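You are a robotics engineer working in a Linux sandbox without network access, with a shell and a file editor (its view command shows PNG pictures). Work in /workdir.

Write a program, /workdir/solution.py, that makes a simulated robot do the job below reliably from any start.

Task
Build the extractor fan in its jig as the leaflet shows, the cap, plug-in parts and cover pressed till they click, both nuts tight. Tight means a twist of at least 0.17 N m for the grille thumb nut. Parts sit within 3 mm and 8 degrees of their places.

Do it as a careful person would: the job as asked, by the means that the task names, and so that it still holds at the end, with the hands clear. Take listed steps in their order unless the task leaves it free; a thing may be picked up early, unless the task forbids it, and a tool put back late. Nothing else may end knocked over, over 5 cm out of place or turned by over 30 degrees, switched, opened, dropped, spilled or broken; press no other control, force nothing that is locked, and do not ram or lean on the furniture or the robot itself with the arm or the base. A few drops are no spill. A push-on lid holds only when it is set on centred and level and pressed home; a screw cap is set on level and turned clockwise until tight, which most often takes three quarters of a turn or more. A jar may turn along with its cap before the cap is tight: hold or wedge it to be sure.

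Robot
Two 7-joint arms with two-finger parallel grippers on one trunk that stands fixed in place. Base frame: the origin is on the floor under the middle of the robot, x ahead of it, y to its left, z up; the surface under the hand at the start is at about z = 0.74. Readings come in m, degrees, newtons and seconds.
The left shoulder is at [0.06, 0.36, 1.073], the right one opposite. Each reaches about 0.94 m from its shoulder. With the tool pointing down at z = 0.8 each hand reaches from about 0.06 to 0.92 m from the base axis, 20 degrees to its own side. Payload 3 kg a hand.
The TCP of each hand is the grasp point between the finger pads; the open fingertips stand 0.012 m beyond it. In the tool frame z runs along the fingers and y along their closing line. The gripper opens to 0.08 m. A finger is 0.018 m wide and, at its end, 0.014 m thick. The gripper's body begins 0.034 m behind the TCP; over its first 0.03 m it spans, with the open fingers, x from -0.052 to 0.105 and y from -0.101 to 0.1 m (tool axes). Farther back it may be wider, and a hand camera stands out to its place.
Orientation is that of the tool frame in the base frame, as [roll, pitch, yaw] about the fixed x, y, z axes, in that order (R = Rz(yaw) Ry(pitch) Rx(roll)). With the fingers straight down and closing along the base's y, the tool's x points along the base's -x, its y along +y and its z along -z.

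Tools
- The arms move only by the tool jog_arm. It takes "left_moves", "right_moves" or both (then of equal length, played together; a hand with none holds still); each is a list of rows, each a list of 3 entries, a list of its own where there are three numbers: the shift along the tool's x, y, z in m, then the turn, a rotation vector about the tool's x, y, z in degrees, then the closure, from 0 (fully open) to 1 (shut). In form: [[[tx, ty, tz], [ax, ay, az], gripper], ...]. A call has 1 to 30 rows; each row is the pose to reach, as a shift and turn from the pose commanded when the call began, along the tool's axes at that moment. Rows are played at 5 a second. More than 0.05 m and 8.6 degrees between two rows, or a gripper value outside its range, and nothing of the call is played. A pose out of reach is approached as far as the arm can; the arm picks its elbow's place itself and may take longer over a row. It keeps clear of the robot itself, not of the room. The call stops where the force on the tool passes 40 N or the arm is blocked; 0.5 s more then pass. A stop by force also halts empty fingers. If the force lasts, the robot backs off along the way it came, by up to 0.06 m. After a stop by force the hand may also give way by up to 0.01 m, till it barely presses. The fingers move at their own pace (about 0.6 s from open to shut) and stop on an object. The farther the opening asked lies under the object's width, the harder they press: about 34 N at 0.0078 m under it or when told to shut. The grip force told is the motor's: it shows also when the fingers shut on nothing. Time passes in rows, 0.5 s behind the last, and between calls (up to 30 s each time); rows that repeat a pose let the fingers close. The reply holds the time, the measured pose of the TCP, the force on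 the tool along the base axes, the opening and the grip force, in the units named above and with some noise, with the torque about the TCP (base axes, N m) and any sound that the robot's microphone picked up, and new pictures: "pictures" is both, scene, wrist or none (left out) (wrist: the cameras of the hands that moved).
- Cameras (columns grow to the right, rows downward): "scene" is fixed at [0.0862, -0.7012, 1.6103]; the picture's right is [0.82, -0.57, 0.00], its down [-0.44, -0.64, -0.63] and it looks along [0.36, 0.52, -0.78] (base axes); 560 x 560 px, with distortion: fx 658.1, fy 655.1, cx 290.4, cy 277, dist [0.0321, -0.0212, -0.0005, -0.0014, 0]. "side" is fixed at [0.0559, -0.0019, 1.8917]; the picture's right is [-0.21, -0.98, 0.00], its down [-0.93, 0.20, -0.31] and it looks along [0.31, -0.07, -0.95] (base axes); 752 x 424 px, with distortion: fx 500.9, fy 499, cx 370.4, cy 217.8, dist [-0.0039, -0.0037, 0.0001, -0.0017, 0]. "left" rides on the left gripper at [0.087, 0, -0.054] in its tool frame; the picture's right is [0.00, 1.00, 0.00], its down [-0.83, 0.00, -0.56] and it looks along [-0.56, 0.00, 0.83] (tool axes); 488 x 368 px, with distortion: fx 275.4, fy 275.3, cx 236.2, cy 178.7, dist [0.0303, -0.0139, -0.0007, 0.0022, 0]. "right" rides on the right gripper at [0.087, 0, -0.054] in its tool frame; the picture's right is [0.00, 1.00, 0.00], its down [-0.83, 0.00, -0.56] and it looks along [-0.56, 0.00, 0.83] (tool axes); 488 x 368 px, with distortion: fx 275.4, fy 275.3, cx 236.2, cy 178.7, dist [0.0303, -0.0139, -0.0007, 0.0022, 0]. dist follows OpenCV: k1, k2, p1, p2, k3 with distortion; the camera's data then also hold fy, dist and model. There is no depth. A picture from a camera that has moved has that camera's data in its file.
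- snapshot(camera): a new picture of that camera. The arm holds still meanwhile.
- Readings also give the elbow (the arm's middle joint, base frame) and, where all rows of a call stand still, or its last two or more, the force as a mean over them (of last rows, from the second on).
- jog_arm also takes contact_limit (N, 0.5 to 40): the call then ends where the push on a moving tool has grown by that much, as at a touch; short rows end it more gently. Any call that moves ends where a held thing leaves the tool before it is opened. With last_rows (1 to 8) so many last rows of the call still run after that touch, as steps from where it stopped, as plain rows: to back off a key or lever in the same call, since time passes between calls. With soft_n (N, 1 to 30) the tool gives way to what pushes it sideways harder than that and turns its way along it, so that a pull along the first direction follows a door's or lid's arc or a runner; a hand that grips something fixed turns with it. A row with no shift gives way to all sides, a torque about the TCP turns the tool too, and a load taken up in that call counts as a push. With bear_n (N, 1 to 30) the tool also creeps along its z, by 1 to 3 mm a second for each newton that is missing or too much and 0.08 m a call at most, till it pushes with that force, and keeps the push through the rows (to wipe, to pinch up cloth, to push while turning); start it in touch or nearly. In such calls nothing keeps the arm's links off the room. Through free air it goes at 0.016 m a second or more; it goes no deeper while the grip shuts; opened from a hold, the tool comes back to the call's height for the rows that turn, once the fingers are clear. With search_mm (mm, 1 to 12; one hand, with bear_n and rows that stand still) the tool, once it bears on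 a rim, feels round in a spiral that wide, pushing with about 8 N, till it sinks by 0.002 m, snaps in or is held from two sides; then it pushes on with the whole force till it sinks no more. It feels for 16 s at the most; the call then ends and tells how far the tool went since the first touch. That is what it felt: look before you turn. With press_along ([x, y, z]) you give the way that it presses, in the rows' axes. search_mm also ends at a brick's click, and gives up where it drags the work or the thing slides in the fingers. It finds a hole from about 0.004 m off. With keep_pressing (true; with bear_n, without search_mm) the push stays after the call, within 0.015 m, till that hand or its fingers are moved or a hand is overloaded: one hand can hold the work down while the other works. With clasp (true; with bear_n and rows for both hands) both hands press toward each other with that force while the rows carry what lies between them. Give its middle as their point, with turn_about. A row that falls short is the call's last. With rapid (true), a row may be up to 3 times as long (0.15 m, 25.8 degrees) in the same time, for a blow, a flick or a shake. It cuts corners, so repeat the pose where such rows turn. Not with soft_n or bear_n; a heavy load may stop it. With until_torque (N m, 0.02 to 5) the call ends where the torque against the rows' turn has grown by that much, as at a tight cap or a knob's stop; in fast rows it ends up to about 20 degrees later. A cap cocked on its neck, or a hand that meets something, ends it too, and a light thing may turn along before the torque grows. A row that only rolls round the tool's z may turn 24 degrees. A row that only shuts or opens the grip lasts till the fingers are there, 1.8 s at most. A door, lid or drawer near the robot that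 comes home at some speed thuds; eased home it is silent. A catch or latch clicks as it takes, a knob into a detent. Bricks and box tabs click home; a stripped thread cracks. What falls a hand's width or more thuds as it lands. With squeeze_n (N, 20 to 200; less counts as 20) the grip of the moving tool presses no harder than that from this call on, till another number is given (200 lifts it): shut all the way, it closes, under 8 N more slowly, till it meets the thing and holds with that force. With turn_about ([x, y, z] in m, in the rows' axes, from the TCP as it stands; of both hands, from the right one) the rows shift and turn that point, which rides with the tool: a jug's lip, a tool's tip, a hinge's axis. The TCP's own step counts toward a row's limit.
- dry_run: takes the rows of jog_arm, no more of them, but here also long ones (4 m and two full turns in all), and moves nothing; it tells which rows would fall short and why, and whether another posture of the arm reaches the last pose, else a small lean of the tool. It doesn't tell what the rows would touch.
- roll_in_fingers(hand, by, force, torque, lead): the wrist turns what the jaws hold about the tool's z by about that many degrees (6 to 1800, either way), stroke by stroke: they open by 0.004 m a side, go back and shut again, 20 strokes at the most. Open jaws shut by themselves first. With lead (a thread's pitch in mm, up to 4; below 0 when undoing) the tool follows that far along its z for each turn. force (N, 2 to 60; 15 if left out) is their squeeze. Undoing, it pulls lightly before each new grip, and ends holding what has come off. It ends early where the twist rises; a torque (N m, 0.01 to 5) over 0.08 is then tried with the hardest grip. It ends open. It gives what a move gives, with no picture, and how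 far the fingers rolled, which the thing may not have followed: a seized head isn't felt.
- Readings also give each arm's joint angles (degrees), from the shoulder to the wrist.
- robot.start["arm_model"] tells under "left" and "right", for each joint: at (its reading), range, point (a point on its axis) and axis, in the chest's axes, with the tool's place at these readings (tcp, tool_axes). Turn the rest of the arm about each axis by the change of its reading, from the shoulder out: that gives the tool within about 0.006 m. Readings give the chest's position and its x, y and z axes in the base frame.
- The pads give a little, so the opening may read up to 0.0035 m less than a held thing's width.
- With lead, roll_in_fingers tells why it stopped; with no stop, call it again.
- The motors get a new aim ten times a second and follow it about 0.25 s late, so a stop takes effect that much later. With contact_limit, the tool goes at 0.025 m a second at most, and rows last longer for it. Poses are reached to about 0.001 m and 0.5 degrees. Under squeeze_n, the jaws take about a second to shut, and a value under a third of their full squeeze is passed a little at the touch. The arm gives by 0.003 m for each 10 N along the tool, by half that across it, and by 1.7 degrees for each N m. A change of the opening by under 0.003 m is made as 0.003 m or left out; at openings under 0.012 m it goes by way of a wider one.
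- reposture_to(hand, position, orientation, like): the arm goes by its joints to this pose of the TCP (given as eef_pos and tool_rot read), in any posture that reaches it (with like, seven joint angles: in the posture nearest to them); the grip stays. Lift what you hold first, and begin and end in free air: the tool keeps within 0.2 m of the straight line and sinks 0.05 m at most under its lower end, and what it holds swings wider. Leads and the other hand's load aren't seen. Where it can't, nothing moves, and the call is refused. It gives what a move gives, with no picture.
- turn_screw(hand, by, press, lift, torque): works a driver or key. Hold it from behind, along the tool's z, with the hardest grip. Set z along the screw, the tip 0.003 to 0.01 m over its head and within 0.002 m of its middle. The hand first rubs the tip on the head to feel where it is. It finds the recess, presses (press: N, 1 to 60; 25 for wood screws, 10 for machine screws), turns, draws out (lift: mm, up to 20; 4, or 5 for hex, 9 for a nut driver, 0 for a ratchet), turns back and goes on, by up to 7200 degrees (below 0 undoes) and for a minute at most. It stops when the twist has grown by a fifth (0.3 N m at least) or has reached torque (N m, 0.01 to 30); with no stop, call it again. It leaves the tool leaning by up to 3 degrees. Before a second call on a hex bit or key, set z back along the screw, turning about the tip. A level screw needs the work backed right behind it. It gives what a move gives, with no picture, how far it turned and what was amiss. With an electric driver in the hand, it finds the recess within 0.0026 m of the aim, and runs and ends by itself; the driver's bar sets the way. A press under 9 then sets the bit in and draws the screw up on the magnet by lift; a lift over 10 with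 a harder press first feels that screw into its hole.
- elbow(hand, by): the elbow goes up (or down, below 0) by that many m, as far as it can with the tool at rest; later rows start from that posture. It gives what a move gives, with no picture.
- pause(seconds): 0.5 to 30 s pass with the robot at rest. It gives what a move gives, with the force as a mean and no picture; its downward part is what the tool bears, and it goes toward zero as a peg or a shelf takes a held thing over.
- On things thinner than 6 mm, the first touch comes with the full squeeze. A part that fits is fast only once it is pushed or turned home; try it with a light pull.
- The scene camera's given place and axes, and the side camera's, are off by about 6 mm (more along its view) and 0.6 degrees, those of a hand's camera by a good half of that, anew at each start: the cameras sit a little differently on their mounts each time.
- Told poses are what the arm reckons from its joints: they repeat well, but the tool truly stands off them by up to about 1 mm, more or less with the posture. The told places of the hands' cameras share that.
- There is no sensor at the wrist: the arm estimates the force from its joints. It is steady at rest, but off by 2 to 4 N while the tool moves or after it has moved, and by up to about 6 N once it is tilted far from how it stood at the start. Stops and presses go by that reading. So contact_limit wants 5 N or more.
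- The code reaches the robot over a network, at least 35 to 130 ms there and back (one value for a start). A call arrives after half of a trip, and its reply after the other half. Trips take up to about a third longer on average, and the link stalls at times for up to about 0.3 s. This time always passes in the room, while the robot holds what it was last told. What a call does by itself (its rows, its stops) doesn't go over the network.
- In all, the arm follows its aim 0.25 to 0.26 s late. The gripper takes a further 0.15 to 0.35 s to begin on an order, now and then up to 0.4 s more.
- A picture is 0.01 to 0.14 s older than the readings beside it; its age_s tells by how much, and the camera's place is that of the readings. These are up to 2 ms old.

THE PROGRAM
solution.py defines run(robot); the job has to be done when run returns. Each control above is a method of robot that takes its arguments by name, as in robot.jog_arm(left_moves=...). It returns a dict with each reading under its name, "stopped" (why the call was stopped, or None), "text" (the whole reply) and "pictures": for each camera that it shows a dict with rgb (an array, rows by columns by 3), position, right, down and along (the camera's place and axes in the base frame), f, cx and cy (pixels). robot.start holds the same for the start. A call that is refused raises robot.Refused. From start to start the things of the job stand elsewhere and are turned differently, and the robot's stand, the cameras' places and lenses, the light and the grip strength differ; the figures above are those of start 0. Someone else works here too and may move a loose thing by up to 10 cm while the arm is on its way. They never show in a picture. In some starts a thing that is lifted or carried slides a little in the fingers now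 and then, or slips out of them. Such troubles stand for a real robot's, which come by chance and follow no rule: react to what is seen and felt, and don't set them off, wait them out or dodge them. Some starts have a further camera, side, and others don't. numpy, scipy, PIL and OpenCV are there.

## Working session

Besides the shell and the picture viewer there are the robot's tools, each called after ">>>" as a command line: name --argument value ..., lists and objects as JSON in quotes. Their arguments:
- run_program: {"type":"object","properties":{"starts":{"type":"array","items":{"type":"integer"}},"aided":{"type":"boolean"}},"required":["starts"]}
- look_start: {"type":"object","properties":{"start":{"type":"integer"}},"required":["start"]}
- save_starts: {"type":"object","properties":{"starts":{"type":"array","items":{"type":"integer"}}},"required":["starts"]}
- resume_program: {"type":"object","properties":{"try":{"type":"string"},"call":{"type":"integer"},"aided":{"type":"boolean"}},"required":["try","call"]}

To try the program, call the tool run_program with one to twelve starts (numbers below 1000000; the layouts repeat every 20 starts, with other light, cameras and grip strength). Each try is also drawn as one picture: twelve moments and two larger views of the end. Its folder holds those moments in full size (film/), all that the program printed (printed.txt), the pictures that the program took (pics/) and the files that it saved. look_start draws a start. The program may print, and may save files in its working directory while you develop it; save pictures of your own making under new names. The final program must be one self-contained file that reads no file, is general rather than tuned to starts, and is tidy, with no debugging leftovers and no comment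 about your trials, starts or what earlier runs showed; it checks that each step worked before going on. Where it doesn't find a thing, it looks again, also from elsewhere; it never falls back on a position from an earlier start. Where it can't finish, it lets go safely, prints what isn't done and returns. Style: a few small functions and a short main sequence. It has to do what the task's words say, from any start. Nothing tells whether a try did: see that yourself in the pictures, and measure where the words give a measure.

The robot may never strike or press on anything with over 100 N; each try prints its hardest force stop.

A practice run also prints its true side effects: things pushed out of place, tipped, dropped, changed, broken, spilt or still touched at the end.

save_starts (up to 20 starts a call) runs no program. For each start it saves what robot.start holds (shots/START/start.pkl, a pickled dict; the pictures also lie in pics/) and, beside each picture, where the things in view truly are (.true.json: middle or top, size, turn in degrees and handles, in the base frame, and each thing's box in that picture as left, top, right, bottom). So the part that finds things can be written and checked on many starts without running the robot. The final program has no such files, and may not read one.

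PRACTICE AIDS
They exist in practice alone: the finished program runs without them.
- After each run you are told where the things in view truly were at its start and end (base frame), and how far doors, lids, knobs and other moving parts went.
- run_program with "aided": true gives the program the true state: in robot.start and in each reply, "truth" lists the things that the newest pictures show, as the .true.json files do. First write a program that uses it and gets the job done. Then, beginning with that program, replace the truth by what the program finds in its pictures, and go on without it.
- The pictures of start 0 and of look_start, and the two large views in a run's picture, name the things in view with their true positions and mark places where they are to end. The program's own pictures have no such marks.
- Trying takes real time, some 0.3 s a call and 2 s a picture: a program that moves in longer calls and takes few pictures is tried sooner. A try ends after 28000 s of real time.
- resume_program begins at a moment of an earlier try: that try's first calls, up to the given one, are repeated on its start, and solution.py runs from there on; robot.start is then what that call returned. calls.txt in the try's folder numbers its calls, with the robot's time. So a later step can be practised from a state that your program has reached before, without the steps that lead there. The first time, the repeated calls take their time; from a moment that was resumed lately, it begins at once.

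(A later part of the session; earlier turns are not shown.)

```bash
cd /workdir && cat build.sh && wc -l src/* && cat src/a_geometry.py src/e_arm.py
```

```text
#!/bin/sh
cd /workdir
if [ "$1" = dev ]; then cat src/[a-y]_*.py dev/wrap.py $2 > solution.py; else cat src/[a-y]_*.py > solution.py; fi
python -c "import ast;ast.parse(open('solution.py').read())" && wc -l solution.py
  115 src/a_geometry.py
  158 src/b_models.py
  171 src/c_vision.py
  169 src/d_search.py
  183 src/e_arm.py
  125 src/f_room.py
  127 src/g_looking.py
  225 src/h_handling.py
  127 src/i_fitting.py
 1400 total
"""Builds the extractor fan in its jig, in the order of the leaflet.

The hand cameras find the housing and the parts by fitting the outlines of simple models to
their pictures. The hands move over a height map of what was found, and each part is measured
in the fingers, set in, pressed or screwed home and then gauged.
"""
from collections import namedtuple
from contextlib import suppress
from copy import copy
from dataclasses import dataclass
from functools import cached_property, lru_cache
from itertools import cycle, product, takewhile

import cv2
import numpy as np
from numpy.linalg import inv, norm
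from scipy.optimize import linear_sum_assignment, minimize
from scipy.spatial.transform import Rotation

MM = 0.001
TABLE = 0.74


class Setback(Exception):
    """A step went wrong in a way that looking again and retrying may mend."""


class Stuck(Exception):
    """The job cannot go on."""


# ---------------------------------------------------------------- poses and shapes

def pose(position=(0, 0, 0), roll=0.0, pitch=0.0, yaw=0.0):
    T = np.eye(4)
    T[:3, :3] = Rotation.from_euler("xyz", [roll, pitch, yaw], degrees=True).as_matrix()
    T[:3, 3] = position
    return T


def shift(x=0.0, y=0.0, z=0.0):
    return pose((x, y, z))


def tool(position=(0, 0, 0), yaw=0.0, pitch=0.0):
    """A hand that points down, with its camera looking toward yaw. Pitch raises the camera."""
    return pose(position, 0, pitch + 180, yaw)


def nudged(T, x):
    """T shifted by x[:3] and turned about its origin by x[3:] (degrees), in the outer axes."""
    T = T.copy()
    T[:3, :3] = Rotation.from_rotvec(x[3:6], degrees=True).as_matrix() @ T[:3, :3]
    T[:3, 3] += x[:3]
    return T


def raised(T, height):
    return shift(z=max(height - T[2, 3], 0)) @ T


def carry(T, points):
    return np.asarray(points) @ T[:3, :3].T + T[:3, 3]


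def heading(v):
    return np.degrees(np.arctan2(v[1], v[0]))


def yaw_of(T):
    """The yaw of a hand's pose."""
    return heading(T[:, 1]) - 90


def pitch_of(T):
    return np.degrees(np.arcsin(T[2, 0]))


def rotation_vector(T):
    return Rotation.from_matrix(T[:3, :3]).as_rotvec(degrees=True)


def alike(A, B):
    return norm((A - B)[:3, 3]) < 8 * MM and norm(rotation_vector(A @ inv(B))) < 10


def wrap(angle, period=360):
    return (angle + period / 2) % period - period / 2


def cylinder(r, *heights, x=0, y=0):
    """Corner points in metres, from sizes in millimetres; one height gives a flat disc."""
    a = np.linspace(0, 2 * np.pi, 24 if r < 15 else 60, endpoint=False)
    return MM * np.array([(x + r * c, y + r * s, z) for z in heights for c, s in zip(np.cos(a), np.sin(a))])


def box(a, b, *heights, x=0, y=0):
    return MM * np.array([(x + i * a / 2, y + j * b / 2, z) for z in heights for i in (-1, 1) for j in (-1, 1)])


def lattice(x0, x1, y0, y1, *heights):
    """Points that fill rectangles at those heights, 8 mm apart at most."""
    xs, ys = (np.linspace(a, b, int(abs(b - a) / 8) + 2) for a, b in ((x0, x1), (y0, y1)))
    return MM * np.array(list(product(xs, ys, heights)))


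# A convex piece of a model. Its outline is lighter or darker inside than outside (tone), or just
# differs, or is not looked for. It hides the outlines of pieces on its own or a lower layer.
# A flat piece shows only from the side that it faces.
Shape = namedtuple("Shape", "points tone layer facing", defaults=[1])
LIGHT, DARK, DIFFERS, UNSEEN = 1, -1, 0, None


def unseen(shapes):
    return [shape._replace(tone=UNSEEN) for shape in shapes]


# ---------------------------------------------------------------- the arms

class Arm:
    def __init__(self, robot, side):
        self.robot, self.side, self.reply = robot, side, robot.start
        self.sign = 1 if side == "left" else -1
        self.shoulder = np.add(robot.start["chest position"], robot.start["arm_model"][side]["point"][1])
        self.home = tool((0.45, 0.54 * self.sign, TABLE + 0.36))
        self.mount = np.eye(4)  # corrects the told pose of its camera
        self.aim, self.opening = self.pose, self.width  # as last commanded
        self.held = None  # a Thing, posed in the tool's frame
        self.pitch = 0  # of the hand when it took that
        self.clicked = False

    @property
    def pose(self):
        return pose(self.reply[f"{self.side}_eef_pos"], *self.reply[f"{self.side}_tool_rot"])

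    @property
    def width(self):
        return self.reply[f"{self.side}_width"]

    @property
    def joints(self):
        return self.reply[f"{self.side}_joint angles"]

    def bulk(self, T, opening):
        """Points of the hand and the wrist at that pose and opening."""
        wrist = pose(yaw=heading(carry(inv(T), self.shoulder)))
        return carry(T, np.r_[hand_points(round(opening, 3)), carry(wrist, WRIST)])

    def twist(self, T, near=0):
        """About how far the last joint stands from the middle of its range at that pose."""
        return near + wrap(yaw_of(T) - heading(T[:3, 3] - self.shoulder) + 45 * self.sign - near)

    def ease(self, T):
        """1 if the pose is well within the arm's reach and the wrist's range, under 0 if outside."""
        span = carry(inv(T), self.shoulder) + [0, 0, 0.207]
        reach = np.hypot(span[2], norm(span[:2]) - 0.088)
        return min(1, (0.712 - reach) / 0.07, (reach - 0.24) / 0.1, (155 - abs(self.twist(T))) / 35)

    @property
    def tangled(self):
        """True if the elbow or the wrist has wandered far from its usual posture."""
        return abs(self.joints[2]) > 50 or (abs(self.joints[4]) > 90 and self.joints[5] < 0)

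    def path(self, goal, step=0.045, turn=8, start=None):
        """Poses on the way to the goal. They swing round the shoulder and keep the wrist in its range."""
        start = self.aim if start is None else start
        near = np.clip(self.sign * (self.joints[4] + self.joints[6] + 45), -25, 25)
        a, b = start[:3, 3] - self.shoulder, goal[:3, 3] - self.shoulder
        swing, spin = heading(b) - heading(a), wrap(yaw_of(goal) - yaw_of(start))
        if abs(spin) > 15 or abs(swing) > 20:
            spin = swing + self.twist(goal) - self.twist(start, near)
        lean = rotation_vector(pose(yaw=-spin) @ goal @ inv(start))
        outward = carry(pose(yaw=-swing), b) - a
        length = np.hypot(norm(outward), np.radians(swing) * max(norm(a[:2]), norm(b[:2])))
        count = int(max(length / step, (abs(spin) + norm(lean)) / turn)) + 1
        poses = []
        for t in np.arange(1, count + 1) / count:
            poses.append(pose(yaw=t * spin) @ nudged(start, np.r_[0, 0, 0, t * lean]))
            poses[-1][:3, 3] = self.shoulder + carry(pose(yaw=t * swing), a + t * outward)
        return poses

    def crossing(self, start, goal, step=0.045, turn=8):
        """Poses on the way across the table. A leaning hand is righted to turn, or its wrist may wind into a dead end."""
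        turning = abs(wrap(yaw_of(goal) - yaw_of(start))) > 20
        poses = [start]
        for T in [tool(end[:3, 3], yaw_of(end)) for end in (start, goal) if turning] + [goal]:
            poses += self.path(T, step, turn, poses[-1])
        return poses[1:]

    def rows(self, poses):
        """The poses as the robot takes them. Their rotation vectors run on beyond a half turn."""
        rows, turn = [], np.zeros(3)
        for T in inv(self.aim) @ np.array(poses):
            short = rotation_vector(T)
            turn = min(short, short * (1 - 360 / (norm(short) + 1e-9)), key=lambda v: norm(v - turn))
            rows.append([T[:3, 3].round(6).tolist(), turn.round(4).tolist(), float(np.clip(1 - self.opening / 0.08, 0, 1))])
        return {f"{self.side}_moves": rows}

    def reaches(self, goals):
        """Asks the robot whether the hand gets to each goal in turn, by way of points over them."""
        poses = [raised(self.aim, TABLE + 0.14)]
        for goal in goals:
            over = raised(goal, TABLE + 0.14)
            poses += [*self.crossing(poses[-1], over, 0.15, 60), goal, over]
        try:
            return "every row is in reach" in self.robot.dry_run(**self.rows(poses))["text"]
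        except self.robot.Refused:
            return False

    def untangle(self):
        """Rises as far as it can, and goes home by its joints, into the posture that it had at the start."""
        self.aim = self.pose
        self.play(self.path(raised(self.aim, self.home[2, 3])))
        with suppress(self.robot.Refused):
            self.take_in(self.robot.reposture_to(hand=self.side, position=self.home[:3, 3].tolist(), orientation=[180, 0, 180],
                                                 like=list(self.robot.start[f"{self.side}_joint angles"])))
        self.aim = self.pose

    def take_in(self, reply):
        """Keeps a reply's readings. True if its call ran to the end."""
        self.reply = reply
        self.clicked |= any(line.startswith("heard") and "snap" in line for line in reply["text"].splitlines())
        if "now the measured one" in reply["text"]:
            self.aim = self.pose
        if self.held and (self.width < 0.5 * min(self.held.kind.grip[1] * MM, *self.held.kind.size) or "left the tool" in reply["text"]):
            name, self.held = self.held.kind.name, None
            raise Setback(f"the {name} slipped out of the fingers")
        return not reply["stopped"] and "leant on" not in reply["text"]

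    def play(self, poses, **options):
        for k in range(0, len(poses), 20):
            reply = self.robot.jog_arm(**self.rows(poses[k:k + 20]), **options)
            self.aim = poses[k:k + 20][-1]
            if not self.take_in(reply):
                return False
        return True

    def go(self, goal, step=0.045):
        self.follow(self.path(goal, step))

    def follow(self, poses):
        """Moves through free air. Any gap between aim and hand that has crept in is worked off."""
        goal = poses[-1]
        arrived = self.play(poses)
        if "left the tool" in self.reply["text"]:  # what was just let go
            arrived = self.play(self.path(goal))
        if not arrived:
            self.aim = self.pose
            raise Setback(f"the {self.side} hand was stopped on its way")
        miss = np.r_[(self.pose - goal)[:3, 3], rotation_vector(self.pose @ inv(goal))]
        self.aim = nudged(goal, miss * (0.25 if norm(miss[:3]) < 2 * MM and norm(miss[3:]) < 1.5 else 1))
        if norm(miss[:3]) > 0.02 or norm(miss[3:]) > 6:
            raise Setback(f"the {self.side} hand fell short")

    def level_aim(self):
        """After a touch or a push, the command lies at the hand's height."""
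        self.aim = shift(z=(self.pose - self.aim)[2, 3]) @ self.aim

    def feel(self, goal, step=0.004):
        """Moves slowly down to the goal. True if it touched something on the way."""
        touched = not self.play(self.path(goal, step), contact_limit=6)
        if touched:
            self.level_aim()
        return touched

    def stay(self, rows, **options):
        return self.play([self.aim] * rows, **options)

    def bear(self, force):
        """Pushes down with that force until the hand sinks no more."""
        for _ in range(5):
            before = self.pose[2, 3]
            self.stay(8, bear_n=force)
            if before - self.pose[2, 3] < 0.5 * MM:
                break

    def search(self, force):
        """Feels round for the hole on whose rim the held part stands, and pushes it in."""
        self.stay(3, bear_n=force, search_mm=4)
        self.ease_off()
        self.aim = self.pose

    def ease_off(self):
        self.stay(8, bear_n=1)
        self.level_aim()

    def shove(self):
        """Pushes down slowly, up to the arm's own force stop."""
        self.ease_off()
        self.play(self.path(shift(z=-0.02) @ self.aim, 0.002))

    def set_fingers(self, opening):
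        self.opening = opening
        self.stay(3)

    def view(self):
        self.stay(1, pictures="wrist")
        return View(self.reply["pictures"][self.side], self)
```

```bash
cd /workdir && cat src/f_room.py src/g_looking.py
```

```text
# ---------------------------------------------------------------- what is known of the room

MARGINS = MM * np.array([3, 6, 10, 16])

HOVER = 0.045  # from so far over a grasp the hand has a near look

# An arm, the hand's pose at the table, its opening there, any poses that it must reach next, and what else speaks for it.
Plan = namedtuple("Plan", "arm at opening then bonus", defaults=[(), 0])


def carried_turn(plan):
    """How far the wrist would turn with a part in the hand."""
    ends = [plan.arm.aim] if plan.arm.held else plan.then
    return np.ptp([plan.arm.twist(T) for T in (plan.at, *ends)])


class Room:
    def __init__(self, robot):
        self.arms = [Arm(robot, "right"), Arm(robot, "left")]
        self.housing = self.leaflet = self.extent = None
        self.loose, self.clutter = [], []
        self.doubts, self.tried = [], []  # Things that a near look did not bear out; Plans that came to nothing
        self.fitted = []  # Things, posed in the housing's frame
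        self.offsets = cycle((0, 0.04, -0.04, 0.08))  # of the places from which the table is looked over

    def fan(self, T):
        """The bodies of the fan as far as it is built, with its housing at T."""
        parts = [(T @ thing.pose, unseen(thing.kind.shapes) if thing.pose[2, 3] < 0 else thing.kind.shapes) for thing in self.fitted]
        return [(T, HOUSING), *parts, (T, STUD_TIPS)]

    def fixtures(self):
        return [(self.housing, JIG), *self.fan(self.housing), (self.leaflet, LEAFLET)]

    def features(self, view, *things):
        """The view's features where neither jig nor leaflet fill it, and where those things should be."""
        features = view.features()
        fixed, spared = (np.any([view.mask(*body) for body in bodies], 0) for bodies in (self.fixtures(), [thing.body for thing in things]))
        features[fixed & ~spared] = np.nan
        return features

    def relief(self, without=None):
        """The height of what stands at each place of the table's map; zero where it is bare."""
        if self.leaflet is None:
            return np.full(GRID.shape[:2], TABLE + 0.27, "f4")
        bodies = self.fixtures() + [thing.body for thing in self.loose if thing is not without]
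        solids = [carry(T, shape.points) for T, shapes in bodies for shape in shapes] + self.clutter
        relief = np.zeros(GRID.shape[:2], "f4")
        for points in sorted(solids, key=lambda p: p[:, 2].max()):
            paint(relief, points, points[:, 2].max())
        return relief

    def space(self, relief):
        """How much room there is round each place: the table's edge wants most, low things least."""
        return CELL * np.minimum.reduce([cv2.distanceTransform(np.uint8(free), cv2.DIST_L2, 5) + lead / CELL for free, lead in (
            (relief == 0, 0.03), (relief < TABLE + 0.05, 0), (self.extent, -0.03))])

    def judge(self, without=None, sweep=(0, 0, 0)):
        """A function that rates plans by the arm's ease and by the room left to the hand, all along
        its sweep, and to its camera's view. It gives 0 for a plan that won't do."""
        relief = self.relief(without)
        steps = np.linspace((0, 0), sweep[:2], int(norm(sweep) / 0.004) + 1) / CELL
        relief = np.max([np.roll(relief, -step.round().astype(int), (1, 0)) for step in steps], 0)
        floors = np.array([np.maximum(grown(relief, margin / CELL) + margin, TABLE + 0.5 * MM) for margin in MARGINS])

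        def rate(plan):
            ease = min(plan.arm.ease(T) for T in (plan.at, *plan.then))
            if ease <= 0 or any(plan.arm is old.arm and alike(plan.at, old.at) for old in self.tried):
                return 0
            line_of_sight = np.linspace(plan.at[:3, 3], carry(plan.at, LENS) + [0, 0, HOVER], 16)[3:]
            room = np.mean(overlap(floors, np.r_[plan.arm.bulk(plan.at, plan.opening), line_of_sight]) < 0)
            return room and min(ease, room) + 0.1 * (ease + room)

        return rate

    def choose(self, plans, without=None, sweep=(0, 0, 0)):
        """The best of the plans that the robot says it can reach, if any will do. Short turns are preferred."""
        rated = [(rating + plan.bonus - carried_turn(plan) / 1500, plan) for rating, plan in zip(map(self.judge(without, sweep), plans), plans) if rating]
        for _, plan in sorted(rated, key=lambda r: -r[0])[:30]:
            self.make_way(plan.arm)
            if plan.arm.tangled and not plan.arm.held:
                self.park(plan.arm)
            if plan.arm.reaches([plan.at, *plan.then]):
                return plan
        return None

    def free_spots(self, arm, count=60):
        """Places on the table with much room round them, within the arm's reach and not far from its hand."""
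        spots = GRID[::12, ::12].reshape(-1, 2)
        far = norm(spots - arm.shoulder[:2], axis=1)
        worth = np.minimum(value_at(self.space(self.relief()), spots), 0.13) - 0.15 * norm(spots - arm.pose[:2, 3], axis=1)
        return spots[np.argsort(-worth + (far < 0.45) + (far > 0.66))[:count]]

    def route(self, arm, goal):
        """Takes the hand up, over all that lies between, and down to the goal."""
        floor = np.maximum(grown(self.relief(), MARGINS[-1] / CELL), TABLE + 0.025) + 0.02
        load = arm.held.points if arm.held else np.zeros((0, 3))
        height = max(T[2, 3] + overlap(floor, np.r_[arm.bulk(T, max(arm.width, arm.opening)), carry(T, load)])
                     for T in [arm.aim, *arm.crossing(arm.aim, goal, 0.01, 5)])
        if height > arm.aim[2, 3]:
            arm.go(raised(arm.aim, height))
        arm.follow(arm.crossing(arm.aim, raised(goal, height)))
        if height > goal[2, 3]:
            arm.go(goal)

    def park(self, arm):
        """Takes the hand home, and there eases the arm's posture if need be."""
        if not alike(arm.pose, arm.home):
            with suppress(Setback):
                self.route(arm, arm.home)
            if not alike(arm.pose, arm.home) or arm.tangled or abs(arm.joints[2]) > 25:
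                arm.untangle()

    def make_way(self, arm):
        self.park(self.arms[arm is self.arms[0]])

    def travel(self, arm, goal):
        self.make_way(arm)
        self.route(arm, goal)


def overlap(floor, points):
    """How far the points must rise to clear a map of heights, or each of several."""
    return (value_at(floor, points) - points[:, 2]).max(-1)


# ---------------------------------------------------------------- looking

def look_over(room):
    """Views of the table from all round, each time from other places."""
    views, offset = [], next(room.offsets)
    for arm in room.arms:
        for x, y, yaw in ((0.6, 0.15, 0), (0.36, 0.1, 0), (0.36, 0.38, 0), (0.56, 0.46, 90), (0.78, 0.38, 179), (0.78, 0.1, 179)):
            room.travel(arm, tool((x, arm.sign * (y + offset), TABLE + 0.41), -arm.sign * yaw, 18) @ shift(*-LENS))
            views.append(arm.view())
    return views


def look_round_housing(room, arm):
    """Near views of the housing, from the sides where the hand has room."""
    views = []
    for distance, yaw, pitch in ((0.22, 170, 30), (0.2, 135, 0), (0.2, 90, -15), (0.2, 45, 0), (0.2, 0, 0), (0.2, -50, 0)):
        T = tool(room.housing[:3, 3], -arm.sign * yaw, pitch) @ shift(*-LENS - distance * np.array([-0.56, 0, 0.83]))
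        if room.choose([Plan(arm, T, 0.08)]):
            room.travel(arm, T)
            views.append(arm.view())
    return views


def calibrate(room, arm, views):
    """Fits the housing's pose and the mount of the arm's camera to all its views at once."""
    views = [view for view in views if view.arm is arm]
    x, hits = fit_outlines(lambda x: [seen_from(view, [(nudged(room.housing, x), HOUSING)], x[6:]) for view in views],
                           [0.004, 0.004, 0, 0, 0, 2, 0.003, 0.003, 0.007, 0.3, 0.3, 0.3], (14, 10, 7, 5, 3, 2, 2))
    if hits[0] < 0.6:
        raise Setback("the housing was not made out")
    room.housing, arm.mount = nudged(room.housing, x), arm.mount @ nudged(np.eye(4), x[6:])


def map_table(room, views):
    """Maps the table's extent and the leaflet. Returns maps of what else stands on the table, low down and higher up."""
    features = [view.features() for view in views]
    (low, room.extent), (high, _) = (carve(views, features, TABLE + height * MM) for height in (9, 19))
    jig = footprint(carry(room.housing, JIG[0].points), 3)
    room.leaflet = spot_leaflet(GRID[low & ~np.roll(low, 1, 1) & ~jig])
    hidden = level_maps(views, [grown(np.float32(view.mask(room.leaflet, LEAFLET)), 7) for view in views], TABLE + 9 * MM)
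    return np.array([low, high]) & ~jig & ((hidden == 0).sum(0) > 1)


def take_stock(room, views):
    """Names what lies on the table; whatever else stands there is kept clear of.

    A bright face that mirrors the table leaves a gap low down, so the thorough search takes in the higher map.
    """
    maps, features = map_table(room, views), [room.features(view) for view in views]
    room.loose, wanted = [], [kind for kind, _ in STEPS[len(room.fitted):]]
    for thorough in (False, True):
        for thing in name_parts(patches(maps.any(0) if thorough else maps[0]), wanted, views, features, room.doubts, thorough):
            room.loose.append(thing)
            wanted.remove(thing.kind)
            maps &= ~footprint(thing.points, 4)
    room.clutter = [np.c_[patch, np.full(len(patch), TABLE + 0.03)] for patch in patches(maps[0]) if len(patch) > 40]


def survey(room):
    take_stock(room, look_over(room))


def first_survey(room):
    views = look_over(room)
    room.housing = spot_housing(views)
    for arm in room.arms:
        calibrate(room, arm, views)
    map_table(room, views)
    for arm in room.arms[::-1]:
        calibrate(room, arm, views + look_round_housing(room, arm))
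    take_stock(room, views)


def outlined(guess, view, features):
    """How strongly the view bears a guess out once its outlines are fitted, and the guess as fitted."""
    starts = 3 * MM * np.r_[np.zeros((1, 6)), np.eye(6)[:2], -np.eye(6)[:2]]
    x, hits = best_fit(lambda x: [seen_from(view, [moved(guess, x).body])], [0.001, 0.001, 0, 0, 0, 3 * guess.directed], starts)
    thing = moved(guess, x)
    pieces = outline_marks(*seen_from(view, [thing.body]))[:, 7].sum() / 25
    return (hits - 0.55) * max(pieces, 1) + max(likeness(thing, [view], [features]), 0.15) / 2, thing


def sight(room, arm, thing):
    """Measures a thing on the table from near by, and checks what it is and which way up it rests. Returns the view."""
    view, kind = arm.view(), thing.kind
    nearest_first = sorted(room.loose, key=lambda other: norm(other.middle - view.camera[:3, 3]))
    view.screens += [(other.pose, unseen(other.kind.shapes)) for other in nearest_first[:nearest_first.index(thing)]]
    features = room.features(view, thing)
    near, score = settled(thing, [view], [features])
    fits = [outlined(guess, view, features) for guess in (thing, near)]
    others = [resting(kind, rolled(near, way).pose, near.middle) for way in (90, 180, 270) if kind is COVER]
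    if score < 0.65 or not kind.period:
        others += [guess for other in [kind, *LOOKALIKES.get(kind, [])] for pitch in other.rests
                   for guess in guesses(other, pitch, thing.middle, 30)]
    others += [settled(guess, [view], [features])[0] for guess in others]
    fits += [(score - 0.1, guess) for score, guess in (outlined(guess, view, features) for guess in others)]
    score, best = max(fits, key=lambda fit: fit[0])
    if score < -0.05 or best.kind is not kind:
        room.doubts.append(thing)
        raise Setback(f"the {kind.name} is not where it was")
    thing.pose = best.pose
    return view


def measure_held(arm, view, spread, starts):
    """Fits the pose of the part between the fingers, from several shifts and turns along the tool's axes."""
    held = arm.held
    x, _ = best_fit(lambda x: [seen_from(view, [(view.tool @ nudged(np.eye(4), x) @ held.pose, held.kind.shapes)])],
                    [*spread, 0, 0, 2 * bool(held.kind.period)], np.array(starts))
    held.pose = nudged(np.eye(4), x) @ held.pose


def measure_grip(arm, play):
    """Measures how the part sits between the fingers, which may have shifted it by so much, while it still rests on the table."""
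    measure_held(arm, arm.view(), [0.001, 0.0003, 0], [(x * play, 0, 0, 0, 0, 0) for x in (0, 0.5, -0.5, 1, -1)])


def measure_over_seat(room, arm):
    """Measures the part in the fingers and the housing under it in one picture. A part may have slid down, the grille also turned."""
    view, turns = arm.view(), arm.held.kind is GRILLE
    starts = product((0, 3, 6, -3), sorted(range(-12, 13), key=abs) if turns else [0])
    measure_held(arm, view, [0.001 * turns, 0.0002, 0.002], [(0, 0, z * MM, 0, 0, yaw) for z, yaw in starts])
    part = view.tool @ arm.held.pose, unseen(arm.held.kind.shapes)
    x, _ = fit_outlines(lambda x: [seen_from(view, [*room.fan(nudged(room.housing, x)), part])], [0.001, 0.001, 0, 0, 0, 0.5])
    room.housing = nudged(room.housing, x)
```

```bash
cd /workdir && cat src/h_handling.py src/i_fitting.py
```

```text
# ---------------------------------------------------------------- handling parts on the table

SLACK = 10 * MM  # by so much the fingers open wider than the part that they go round


def fitting_plans(room, thing, seat):
    """Grasps from straight above with which an upright thing can go to its seat."""
    height, width = MM * np.array(thing.kind.grip)
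    return [Plan(arm, thing.pose @ tool((0, 0, height), turn), width + SLACK, [room.housing @ seat @ tool((0, 0, height), spin)], -0.02 * rank)
            for (rank, spin), arm, turn in product(enumerate(thing.kind.spins), room.arms, range(0, 360, 15))
            if not thing.kind.period or (spin - turn) % thing.kind.period == 0]


def span(thing, T):
    """The width of as much of the thing as stands between fingers at T."""
    points = thing.points
    between = points[:, 2] >= min(T[2, 3] - 12 * MM, points[:, 2].max())
    return np.ptp(carry(inv(T), points[between])[:, 1])


def tipping_plans(room, thing):
    """Grasps that lean toward an end of a thing, its top if they can, so that the hand can swing that end a quarter turn up."""
    points, top = thing.points, thing.pose[:3, 2]
    ends = [sign * axis for axis in thing.pose[:3, :3].T for sign in (1, -1)
            if abs(axis[2]) < 0.5 and np.ptp(points @ np.cross(axis, (0, 0, 1))) < 0.06]
    plans = []
    for end in [end for end in ends if end @ top > 0.5] or ends:
        length = np.ptp(points @ end)
        lead, height = 21 * MM if end @ top > 0.5 and length > 0.02 else 16.5 * MM, max(TABLE + 16.5 * MM, thing.middle[2] + 5 * MM)
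        if thing.kind is COVER:  # at a corner, where a finger finds a hold even on the open side
            lead, height = length - 8 * MM, points[:, 2].max() - 8 * MM
        T = tool([*(thing.middle + (lead - length / 2) * end)[:2], height], heading(-end), -30)
        plans += [Plan(arm, T, span(thing, T) + SLACK) for arm in room.arms]
    return plans


def shifting_plans(room, thing, cramped):
    """Grasps with which the thing can be carried elsewhere as it lies. Cramped ones may be askew, high or off its middle."""
    kind = thing.kind
    tips = thing.points[:, 2].max() - kind.size[2] + MM * (kind.grip[0] - 12) if thing.upright or kind is COVER else TABLE + 2.5 * MM
    yaw = heading(thing.pose[:, 0 if abs(thing.pose[2, 2]) > 0.5 else 2])
    square = 90 if kind.lettered or kind is COVER or abs(thing.pose[2, 2]) < 0.5 else 15
    variants = product((0, -8, 8, -16, 16, -24, 24), (0, 3 * MM), MM * np.array([0, -4, 4, -7, 7])) if cramped else [(0, 0, 0)]
    plans = []
    for (skew, rise, aside), pitch, turn in product(variants, (0, 10, -10, 20, -20, 30, -30, 45), range(0, 360, square)):
        if square > 15 or not skew:
            T = tool(thing.middle, yaw + turn + skew, pitch) @ shift(x=aside, z=-5 * MM)
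            T[2, 3] += tips + rise - carry(T, box(18, 0, 12))[:, 2].min()
            bonus = -abs(pitch) / 600 - abs(skew) / 100 - 20 * (rise + abs(aside))
            plans += [Plan(arm, T, span(thing, T) + SLACK, (), bonus) for arm in room.arms if span(thing, T) < 0.06]
    return plans


def sliding_plan(room, thing):
    """A way to draw a flat thing by its top, with shut fingers, to where there is more room."""
    points, relief = thing.points, room.relief(thing)
    space, taken = room.space(relief), grown(relief, 1) > 0
    moves = [carry(pose(yaw=yaw), [length, 0, 0]) for yaw in range(0, 360, 15) for length in (0.03, 0.06, 0.1, 0.14)]
    moves = [m for m in moves if not taken[footprint(np.r_[points, points + m])].any()]
    top = [*thing.middle[:2], points[:, 2].max() + 12 * MM]
    for move in sorted(moves, key=lambda m: -value_at(space, thing.middle + m))[:30 * (np.ptp(points, axis=0).argmin() == 2)]:
        plans = [Plan(arm, tool(top, yaw, pitch), 0, [tool(top + move, yaw, pitch)], -abs(pitch) / 30)
                 for pitch, yaw, arm in product((0, 10, -10), range(0, 360, 10), room.arms)]
        plan = room.choose(plans, thing, move)
        if plan:
            return plan
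    return None


def approach(room, plan, thing):
    """Hovers over the planned grasp and measures the thing. Returns the grasp as it now lies, and the view."""
    grip = inv(thing.pose) @ plan.at
    plan.arm.opening = plan.opening
    room.tried.append(plan)
    room.travel(plan.arm, shift(z=HOVER) @ plan.at)
    view = sight(room, plan.arm, thing)
    return thing.pose @ grip, view


def take(room, arm, thing, grasp, to_fit=False):
    """Goes down to the grasp from over it and shuts the fingers on the thing. To be fitted, it must be of just the right width."""
    kind, width = thing.kind, span(thing, grasp)
    low, high = MM * (kind.grip[1] + np.array([-2.5, 2.5])) if to_fit else (min(width, *kind.size) - 4 * MM, width + 4 * MM)
    arm.go(shift(z=0.025) @ grasp)
    if arm.feel(grasp, 0.005):
        raise Setback(f"the hand met something on its way to the {kind.name}")
    arm.set_fingers(0)
    if not low < arm.width < high:
        arm.set_fingers(width + SLACK)
        room.doubts.append(thing)
        raise Setback(f"the fingers missed the {kind.name}")
    arm.held, arm.pitch = Thing(kind, inv(arm.pose) @ thing.pose), pitch_of(grasp)
    arm.held.pose[1, 3] -= arm.held.middle[1]
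    room.loose.remove(thing)
    room.tried.clear()
    measure_grip(arm, 1.5 * MM if to_fit else 6 * MM)


def let_go(arm, slack=SLACK):
    arm.held = None
    arm.set_fingers(arm.width + slack)


def set_down(room, arm, pitch, ways=()):
    """Puts the held thing on a free spot, with the hand pitched so. Returns it as it then rests.

    If it is still to be tipped, the spot should leave room for that, whichever of the ways it proves to lie.
    """
    held, rate, plans = arm.held, room.judge(), []
    rest = resting(held.kind, tool(pitch=pitch) @ held.pose, np.zeros(2)).pose
    hand, ways = rest @ inv(held.pose), [way for way in ways if not rolled(Thing(held.kind, rest), way).upright]
    hand[2, 3] += TABLE + MM - carry(hand, hand_points(arm.width + SLACK))[:, 2].min(initial=TABLE + MM)
    for (rank, spot), yaw in product(enumerate(room.free_spots(arm)), range(0, 360, 30)):
        there = pose([*spot, 0], yaw=yaw)
        thing, plan = Thing(held.kind, there @ rest), Plan(arm, there @ hand, arm.width + SLACK)
        if rate(plan):
            prospects = [max(map(rate, tipping_plans(room, rolled(lie_flat(thing), way)))) for way in ways]
            plans.append(plan._replace(bonus=np.mean(np.sqrt(prospects or [0])) * 3 - rank / 600))
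    plan = room.choose(plans)
    if not plan:
        raise Setback(f"there is no room to put the {held.kind.name} down")
    room.travel(arm, shift(z=0.015) @ plan.at)
    arm.feel(shift(z=-5 * MM) @ plan.at, 0.002)
    thing = lie_flat(Thing(held.kind, arm.pose @ held.pose))
    let_go(arm)
    arm.go(shift(z=0.03) @ arm.aim @ shift(z=-0.015), 0.015)
    room.loose.append(thing)
    return thing


def lie_flat(thing):
    """The thing as it comes to rest from a slight tilt."""
    up = max((sign * thing.pose[:3, axis] for sign in (1, -1) for axis in range(3)), key=lambda v: v[2])
    level = nudged(thing.pose, np.r_[0, 0, 0, np.cross(up, [0, 0, 1]) * np.degrees(1)])
    return resting(thing.kind, level, Thing(thing.kind, level).middle)


def slide(plan, thing, touch):
    """Bears lightly on the thing's top and draws it over the table."""
    arm, move = plan.arm, (plan.then[0] - plan.at)[:3, 3]
    arm.go(shift(z=0.01) @ touch)
    arm.feel(shift(z=-4 * MM) @ touch, 0.003)
    arm.play(arm.path(shift(*move) @ arm.aim, 0.007), bear_n=8, press_along=(-arm.aim[2, :3]).tolist())
    arm.ease_off()
    thing.pose = shift(*(arm.pose - touch)[:2, 3]) @ thing.pose
    arm.go(shift(z=0.03) @ arm.aim, 0.015)


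def upset(plan, grasp):
    """True if the near look has changed the grasp so much that it must be planned anew."""
    return norm(rotation_vector(grasp @ inv(plan.at))) > 15 or norm((grasp - plan.at)[:3, 3]) > 0.012


def way_aside(room, thing):
    """A plan by which the thing, as it lies, can be carried or else drawn out of a narrow place."""
    return (room.choose(shifting_plans(room, thing, False), thing) or room.choose(shifting_plans(room, thing, True), thing)
            or sliding_plan(room, thing))


def move_aside(room, plan, thing, ways):
    """Takes the thing to where there is more room. Returns it as it then rests."""
    grasp, _ = approach(room, plan, thing)
    if upset(plan, grasp):
        return thing
    if not plan.opening:
        slide(plan, thing, grasp)
        return thing
    take(room, plan.arm, thing, grasp)
    return set_down(room, plan.arm, plan.arm.pitch, ways)


def make_room(room, thing, ways):
    """Moves the thing aside or, if no hand gets at it, a neighbour that is in the way. Returns it as it then rests."""
    near = [other for other in room.loose if norm(other.middle - thing.middle) < 0.1 + other.kind.size[0] / 2]
    cleared = copy(room)
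    for other in sorted(near, key=lambda other: norm(other.middle - thing.middle)):
        cleared.loose = [left for left in cleared.loose if left is not other]
        plan = (other is thing or way_aside(cleared, thing)) and way_aside(room, other)
        if plan and other is thing:
            return move_aside(room, plan, thing, ways)
        if plan:
            move_aside(room, plan, other, other.kind.ways)
            return thing
    room.doubts.append(thing)
    raise Setback(f"no hand gets at the {thing.kind.name}")


def clear_round_jig(room):
    """While the fan is still low, moves aside the parts that it would later shield from the hands."""
    for thing in list(room.loose):
        later = copy(room)
        later.loose, later.fitted = [], [Thing(*step) for step in takewhile(lambda step: step[0] is not thing.kind, STEPS)]
        if not any(map(later.judge(), shifting_plans(room, thing, False))):
            plan = room.choose(shifting_plans(room, thing, False), thing)
            if plan:
                move_aside(room, plan, thing, thing.kind.ways)


def fetch(room, thing, seat):
    """Gets the thing upright into a hand. Returns that arm and the thing's pose once fitted, in the housing's frame."""
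    kind = thing.kind
    ways = kind.ways  # those that may still bring its lettered end to its top
    for _ in range(14):
        for way in sorted(ways, key=lambda way: rolled(thing, way).inverted):
            trial = rolled(thing, way)
            plan = room.choose(fitting_plans(room, trial, seat) if trial.upright else tipping_plans(room, trial), thing)
            if plan:
                break
        else:
            thing = make_room(room, thing, ways)
            continue
        thing.pose, ways = trial.pose, [(other - way) % 360 for other in ways]
        grasp, view = approach(room, plan, thing)
        if upset(plan, grasp):
            ways = kind.ways
        elif kind.lettered and not thing.inverted and not lettering(view, thing) > 1:
            ways = [other for other in ways if other] or kind.ways
        else:
            take(room, plan.arm, thing, grasp, thing.upright)
            if thing.upright:
                return plan.arm, inv(room.housing) @ plan.then[0] @ inv(grasp) @ thing.pose
            thing, ways = set_down(room, plan.arm, 58 if kind is COVER else 52, [0]), kind.ways
    raise Setback(f"the {kind.name} could not be stood upright")


# ---------------------------------------------------------------- fitting parts

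def on_both_studs(room, arm, fitted):
    """False if an ear of the held grille has gone down beside its stud."""
    measure_over_seat(room, arm)
    misses = carry(arm.pose @ arm.held.pose - room.housing @ fitted, MM * np.outer(EARS, [1, 0, 0]))
    return norm(misses[:, :2], axis=1).max() < 5 * MM


def set_in(room, arm, fitted):
    """Lowers the held part into its seat and pushes it in."""
    kind = arm.held.kind

    def goal(height):
        return shift(z=height * MM) @ room.housing @ fitted @ inv(arm.held.pose)

    def entered():
        return arm.pose[2, 3] < goal(kind.entry - 5)[2, 3]

    room.travel(arm, goal(kind.entry + 12))
    for attempt in range(3):
        measure_over_seat(room, arm)
        arm.go(goal(kind.entry + 5), 0.004)
        arm.clicked = False
        arm.feel(goal(-4), 0.003)
        if not entered():
            arm.search(max(kind.push, 10))
        arm.bear(kind.push)
        if kind.lettered and not arm.clicked and attempt:
            arm.shove()
        went_in = arm.clicked or entered() and not kind.lettered  # a block that tips over on the rim sinks too
        arm.ease_off()
        if went_in and (kind is not GRILLE or on_both_studs(room, arm, fitted)):
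            return
        arm.go(goal(kind.entry + 12), 0.005)
    raise Setback(f"the {kind.name} would not go in")


def press_home(room, arm, thing, yaw):
    """Presses on a part's top with the fingertips, and gauges its height with them. False if it isn't there."""
    kind = thing.kind
    touch = tool(carry(room.housing @ thing.pose, [0, 0, kind.size[2] + 12 * MM]), yaw)
    if norm((arm.aim - touch)[:2, 3]) < 0.02:
        arm.go(shift(z=max(touch[2, 3] + 0.012 - arm.aim[2, 3], 0.02)) @ arm.aim, 0.015)
    else:
        room.travel(arm, shift(z=0.02) @ touch)
    arm.set_fingers(kind.bore * MM)
    if arm.width > (kind.bore + 3) * MM:
        let_go(arm)
        raise Stuck(f"the {kind.name} stands far too high")
    arm.go(shift(z=0.01) @ touch, 0.015)
    arm.feel(shift(z=-4 * MM) @ touch, 0.003)
    arm.bear(kind.push)
    if kind.push > 20 and (arm.pose - touch)[2, 3] > 1.5 * MM or kind.clicks and not arm.clicked:
        arm.shove()
    gap = (arm.pose - touch)[2, 3]
    arm.ease_off()
    arm.go(shift(z=0.02) @ touch, 0.015)
    if gap > 3 * MM:
        raise Setback(f"the {kind.name} stands {gap / MM:.0f} mm too high")
    return gap > -3 * MM


def tighten(arm):
    """Screws the nut down. Where the fingers slip on it first, the torque asked for is eased."""
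    arm.held = None
    for torque in (0.25, 0.25, 0.25, 0.22, 0.2, 0.185):
        arm.take_in(arm.robot.roll_in_fingers(hand=arm.side, by=1800, force=15, torque=torque, lead=1.0))
        arm.aim, arm.opening = arm.pose, arm.width
        if "torque asked for" in str(arm.reply["stopped"]):
            return
    raise Stuck("a thumb nut did not come tight")


def fit_part(room, kind, seat):
    near = [thing for thing in room.loose if thing.kind is kind]
    if not near:
        raise Setback(f"the {kind.name} was not found")
    arm, fitted = fetch(room, min(near, key=lambda thing: norm(thing.middle - (room.housing @ seat)[:3, 3])), seat)
    set_in(room, arm, fitted)
    if kind is NUT:
        tighten(arm)
    else:
        let_go(arm, 5 * MM if kind.lettered else 8 * MM)
    room.fitted.append(Thing(kind, fitted))
    if not persist(room, press_home, arm, room.fitted[-1], yaw_of(arm.aim)):
        room.fitted.pop()
        raise Setback(f"the {kind.name} is not in its place")


def free_hands(room):
    """Takes the hands clear, and puts down whatever they still hold."""
    for arm in room.arms:
        room.park(arm)
    for arm in room.arms:
        if arm.held:
            set_down(room, arm, arm.pitch)
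            room.park(arm)


def persist(room, step, *arguments):
    """Does a step. After a setback it frees the hands, looks the table over and tries again."""
    for attempt in range(10):
        try:
            if attempt and step is not first_survey:
                free_hands(room)
                survey(room)
            return step(room, *arguments)
        except Setback as setback:
            print(f"Trying again: {setback}.")
            last = setback
    raise Stuck(last)


def run(robot):
    room = Room(robot)
    try:
        persist(room, first_survey)
        persist(room, clear_round_jig)
        for kind, seat in STEPS:
            persist(room, fit_part, kind, seat)
    except (Stuck, robot.Refused) as reason:
        print(f"Stopped: {reason}. Not fitted: {', '.join(kind.name for kind, _ in STEPS[len(room.fitted):])}.")
    with suppress(Setback, robot.Refused):
        free_hands(room)
```

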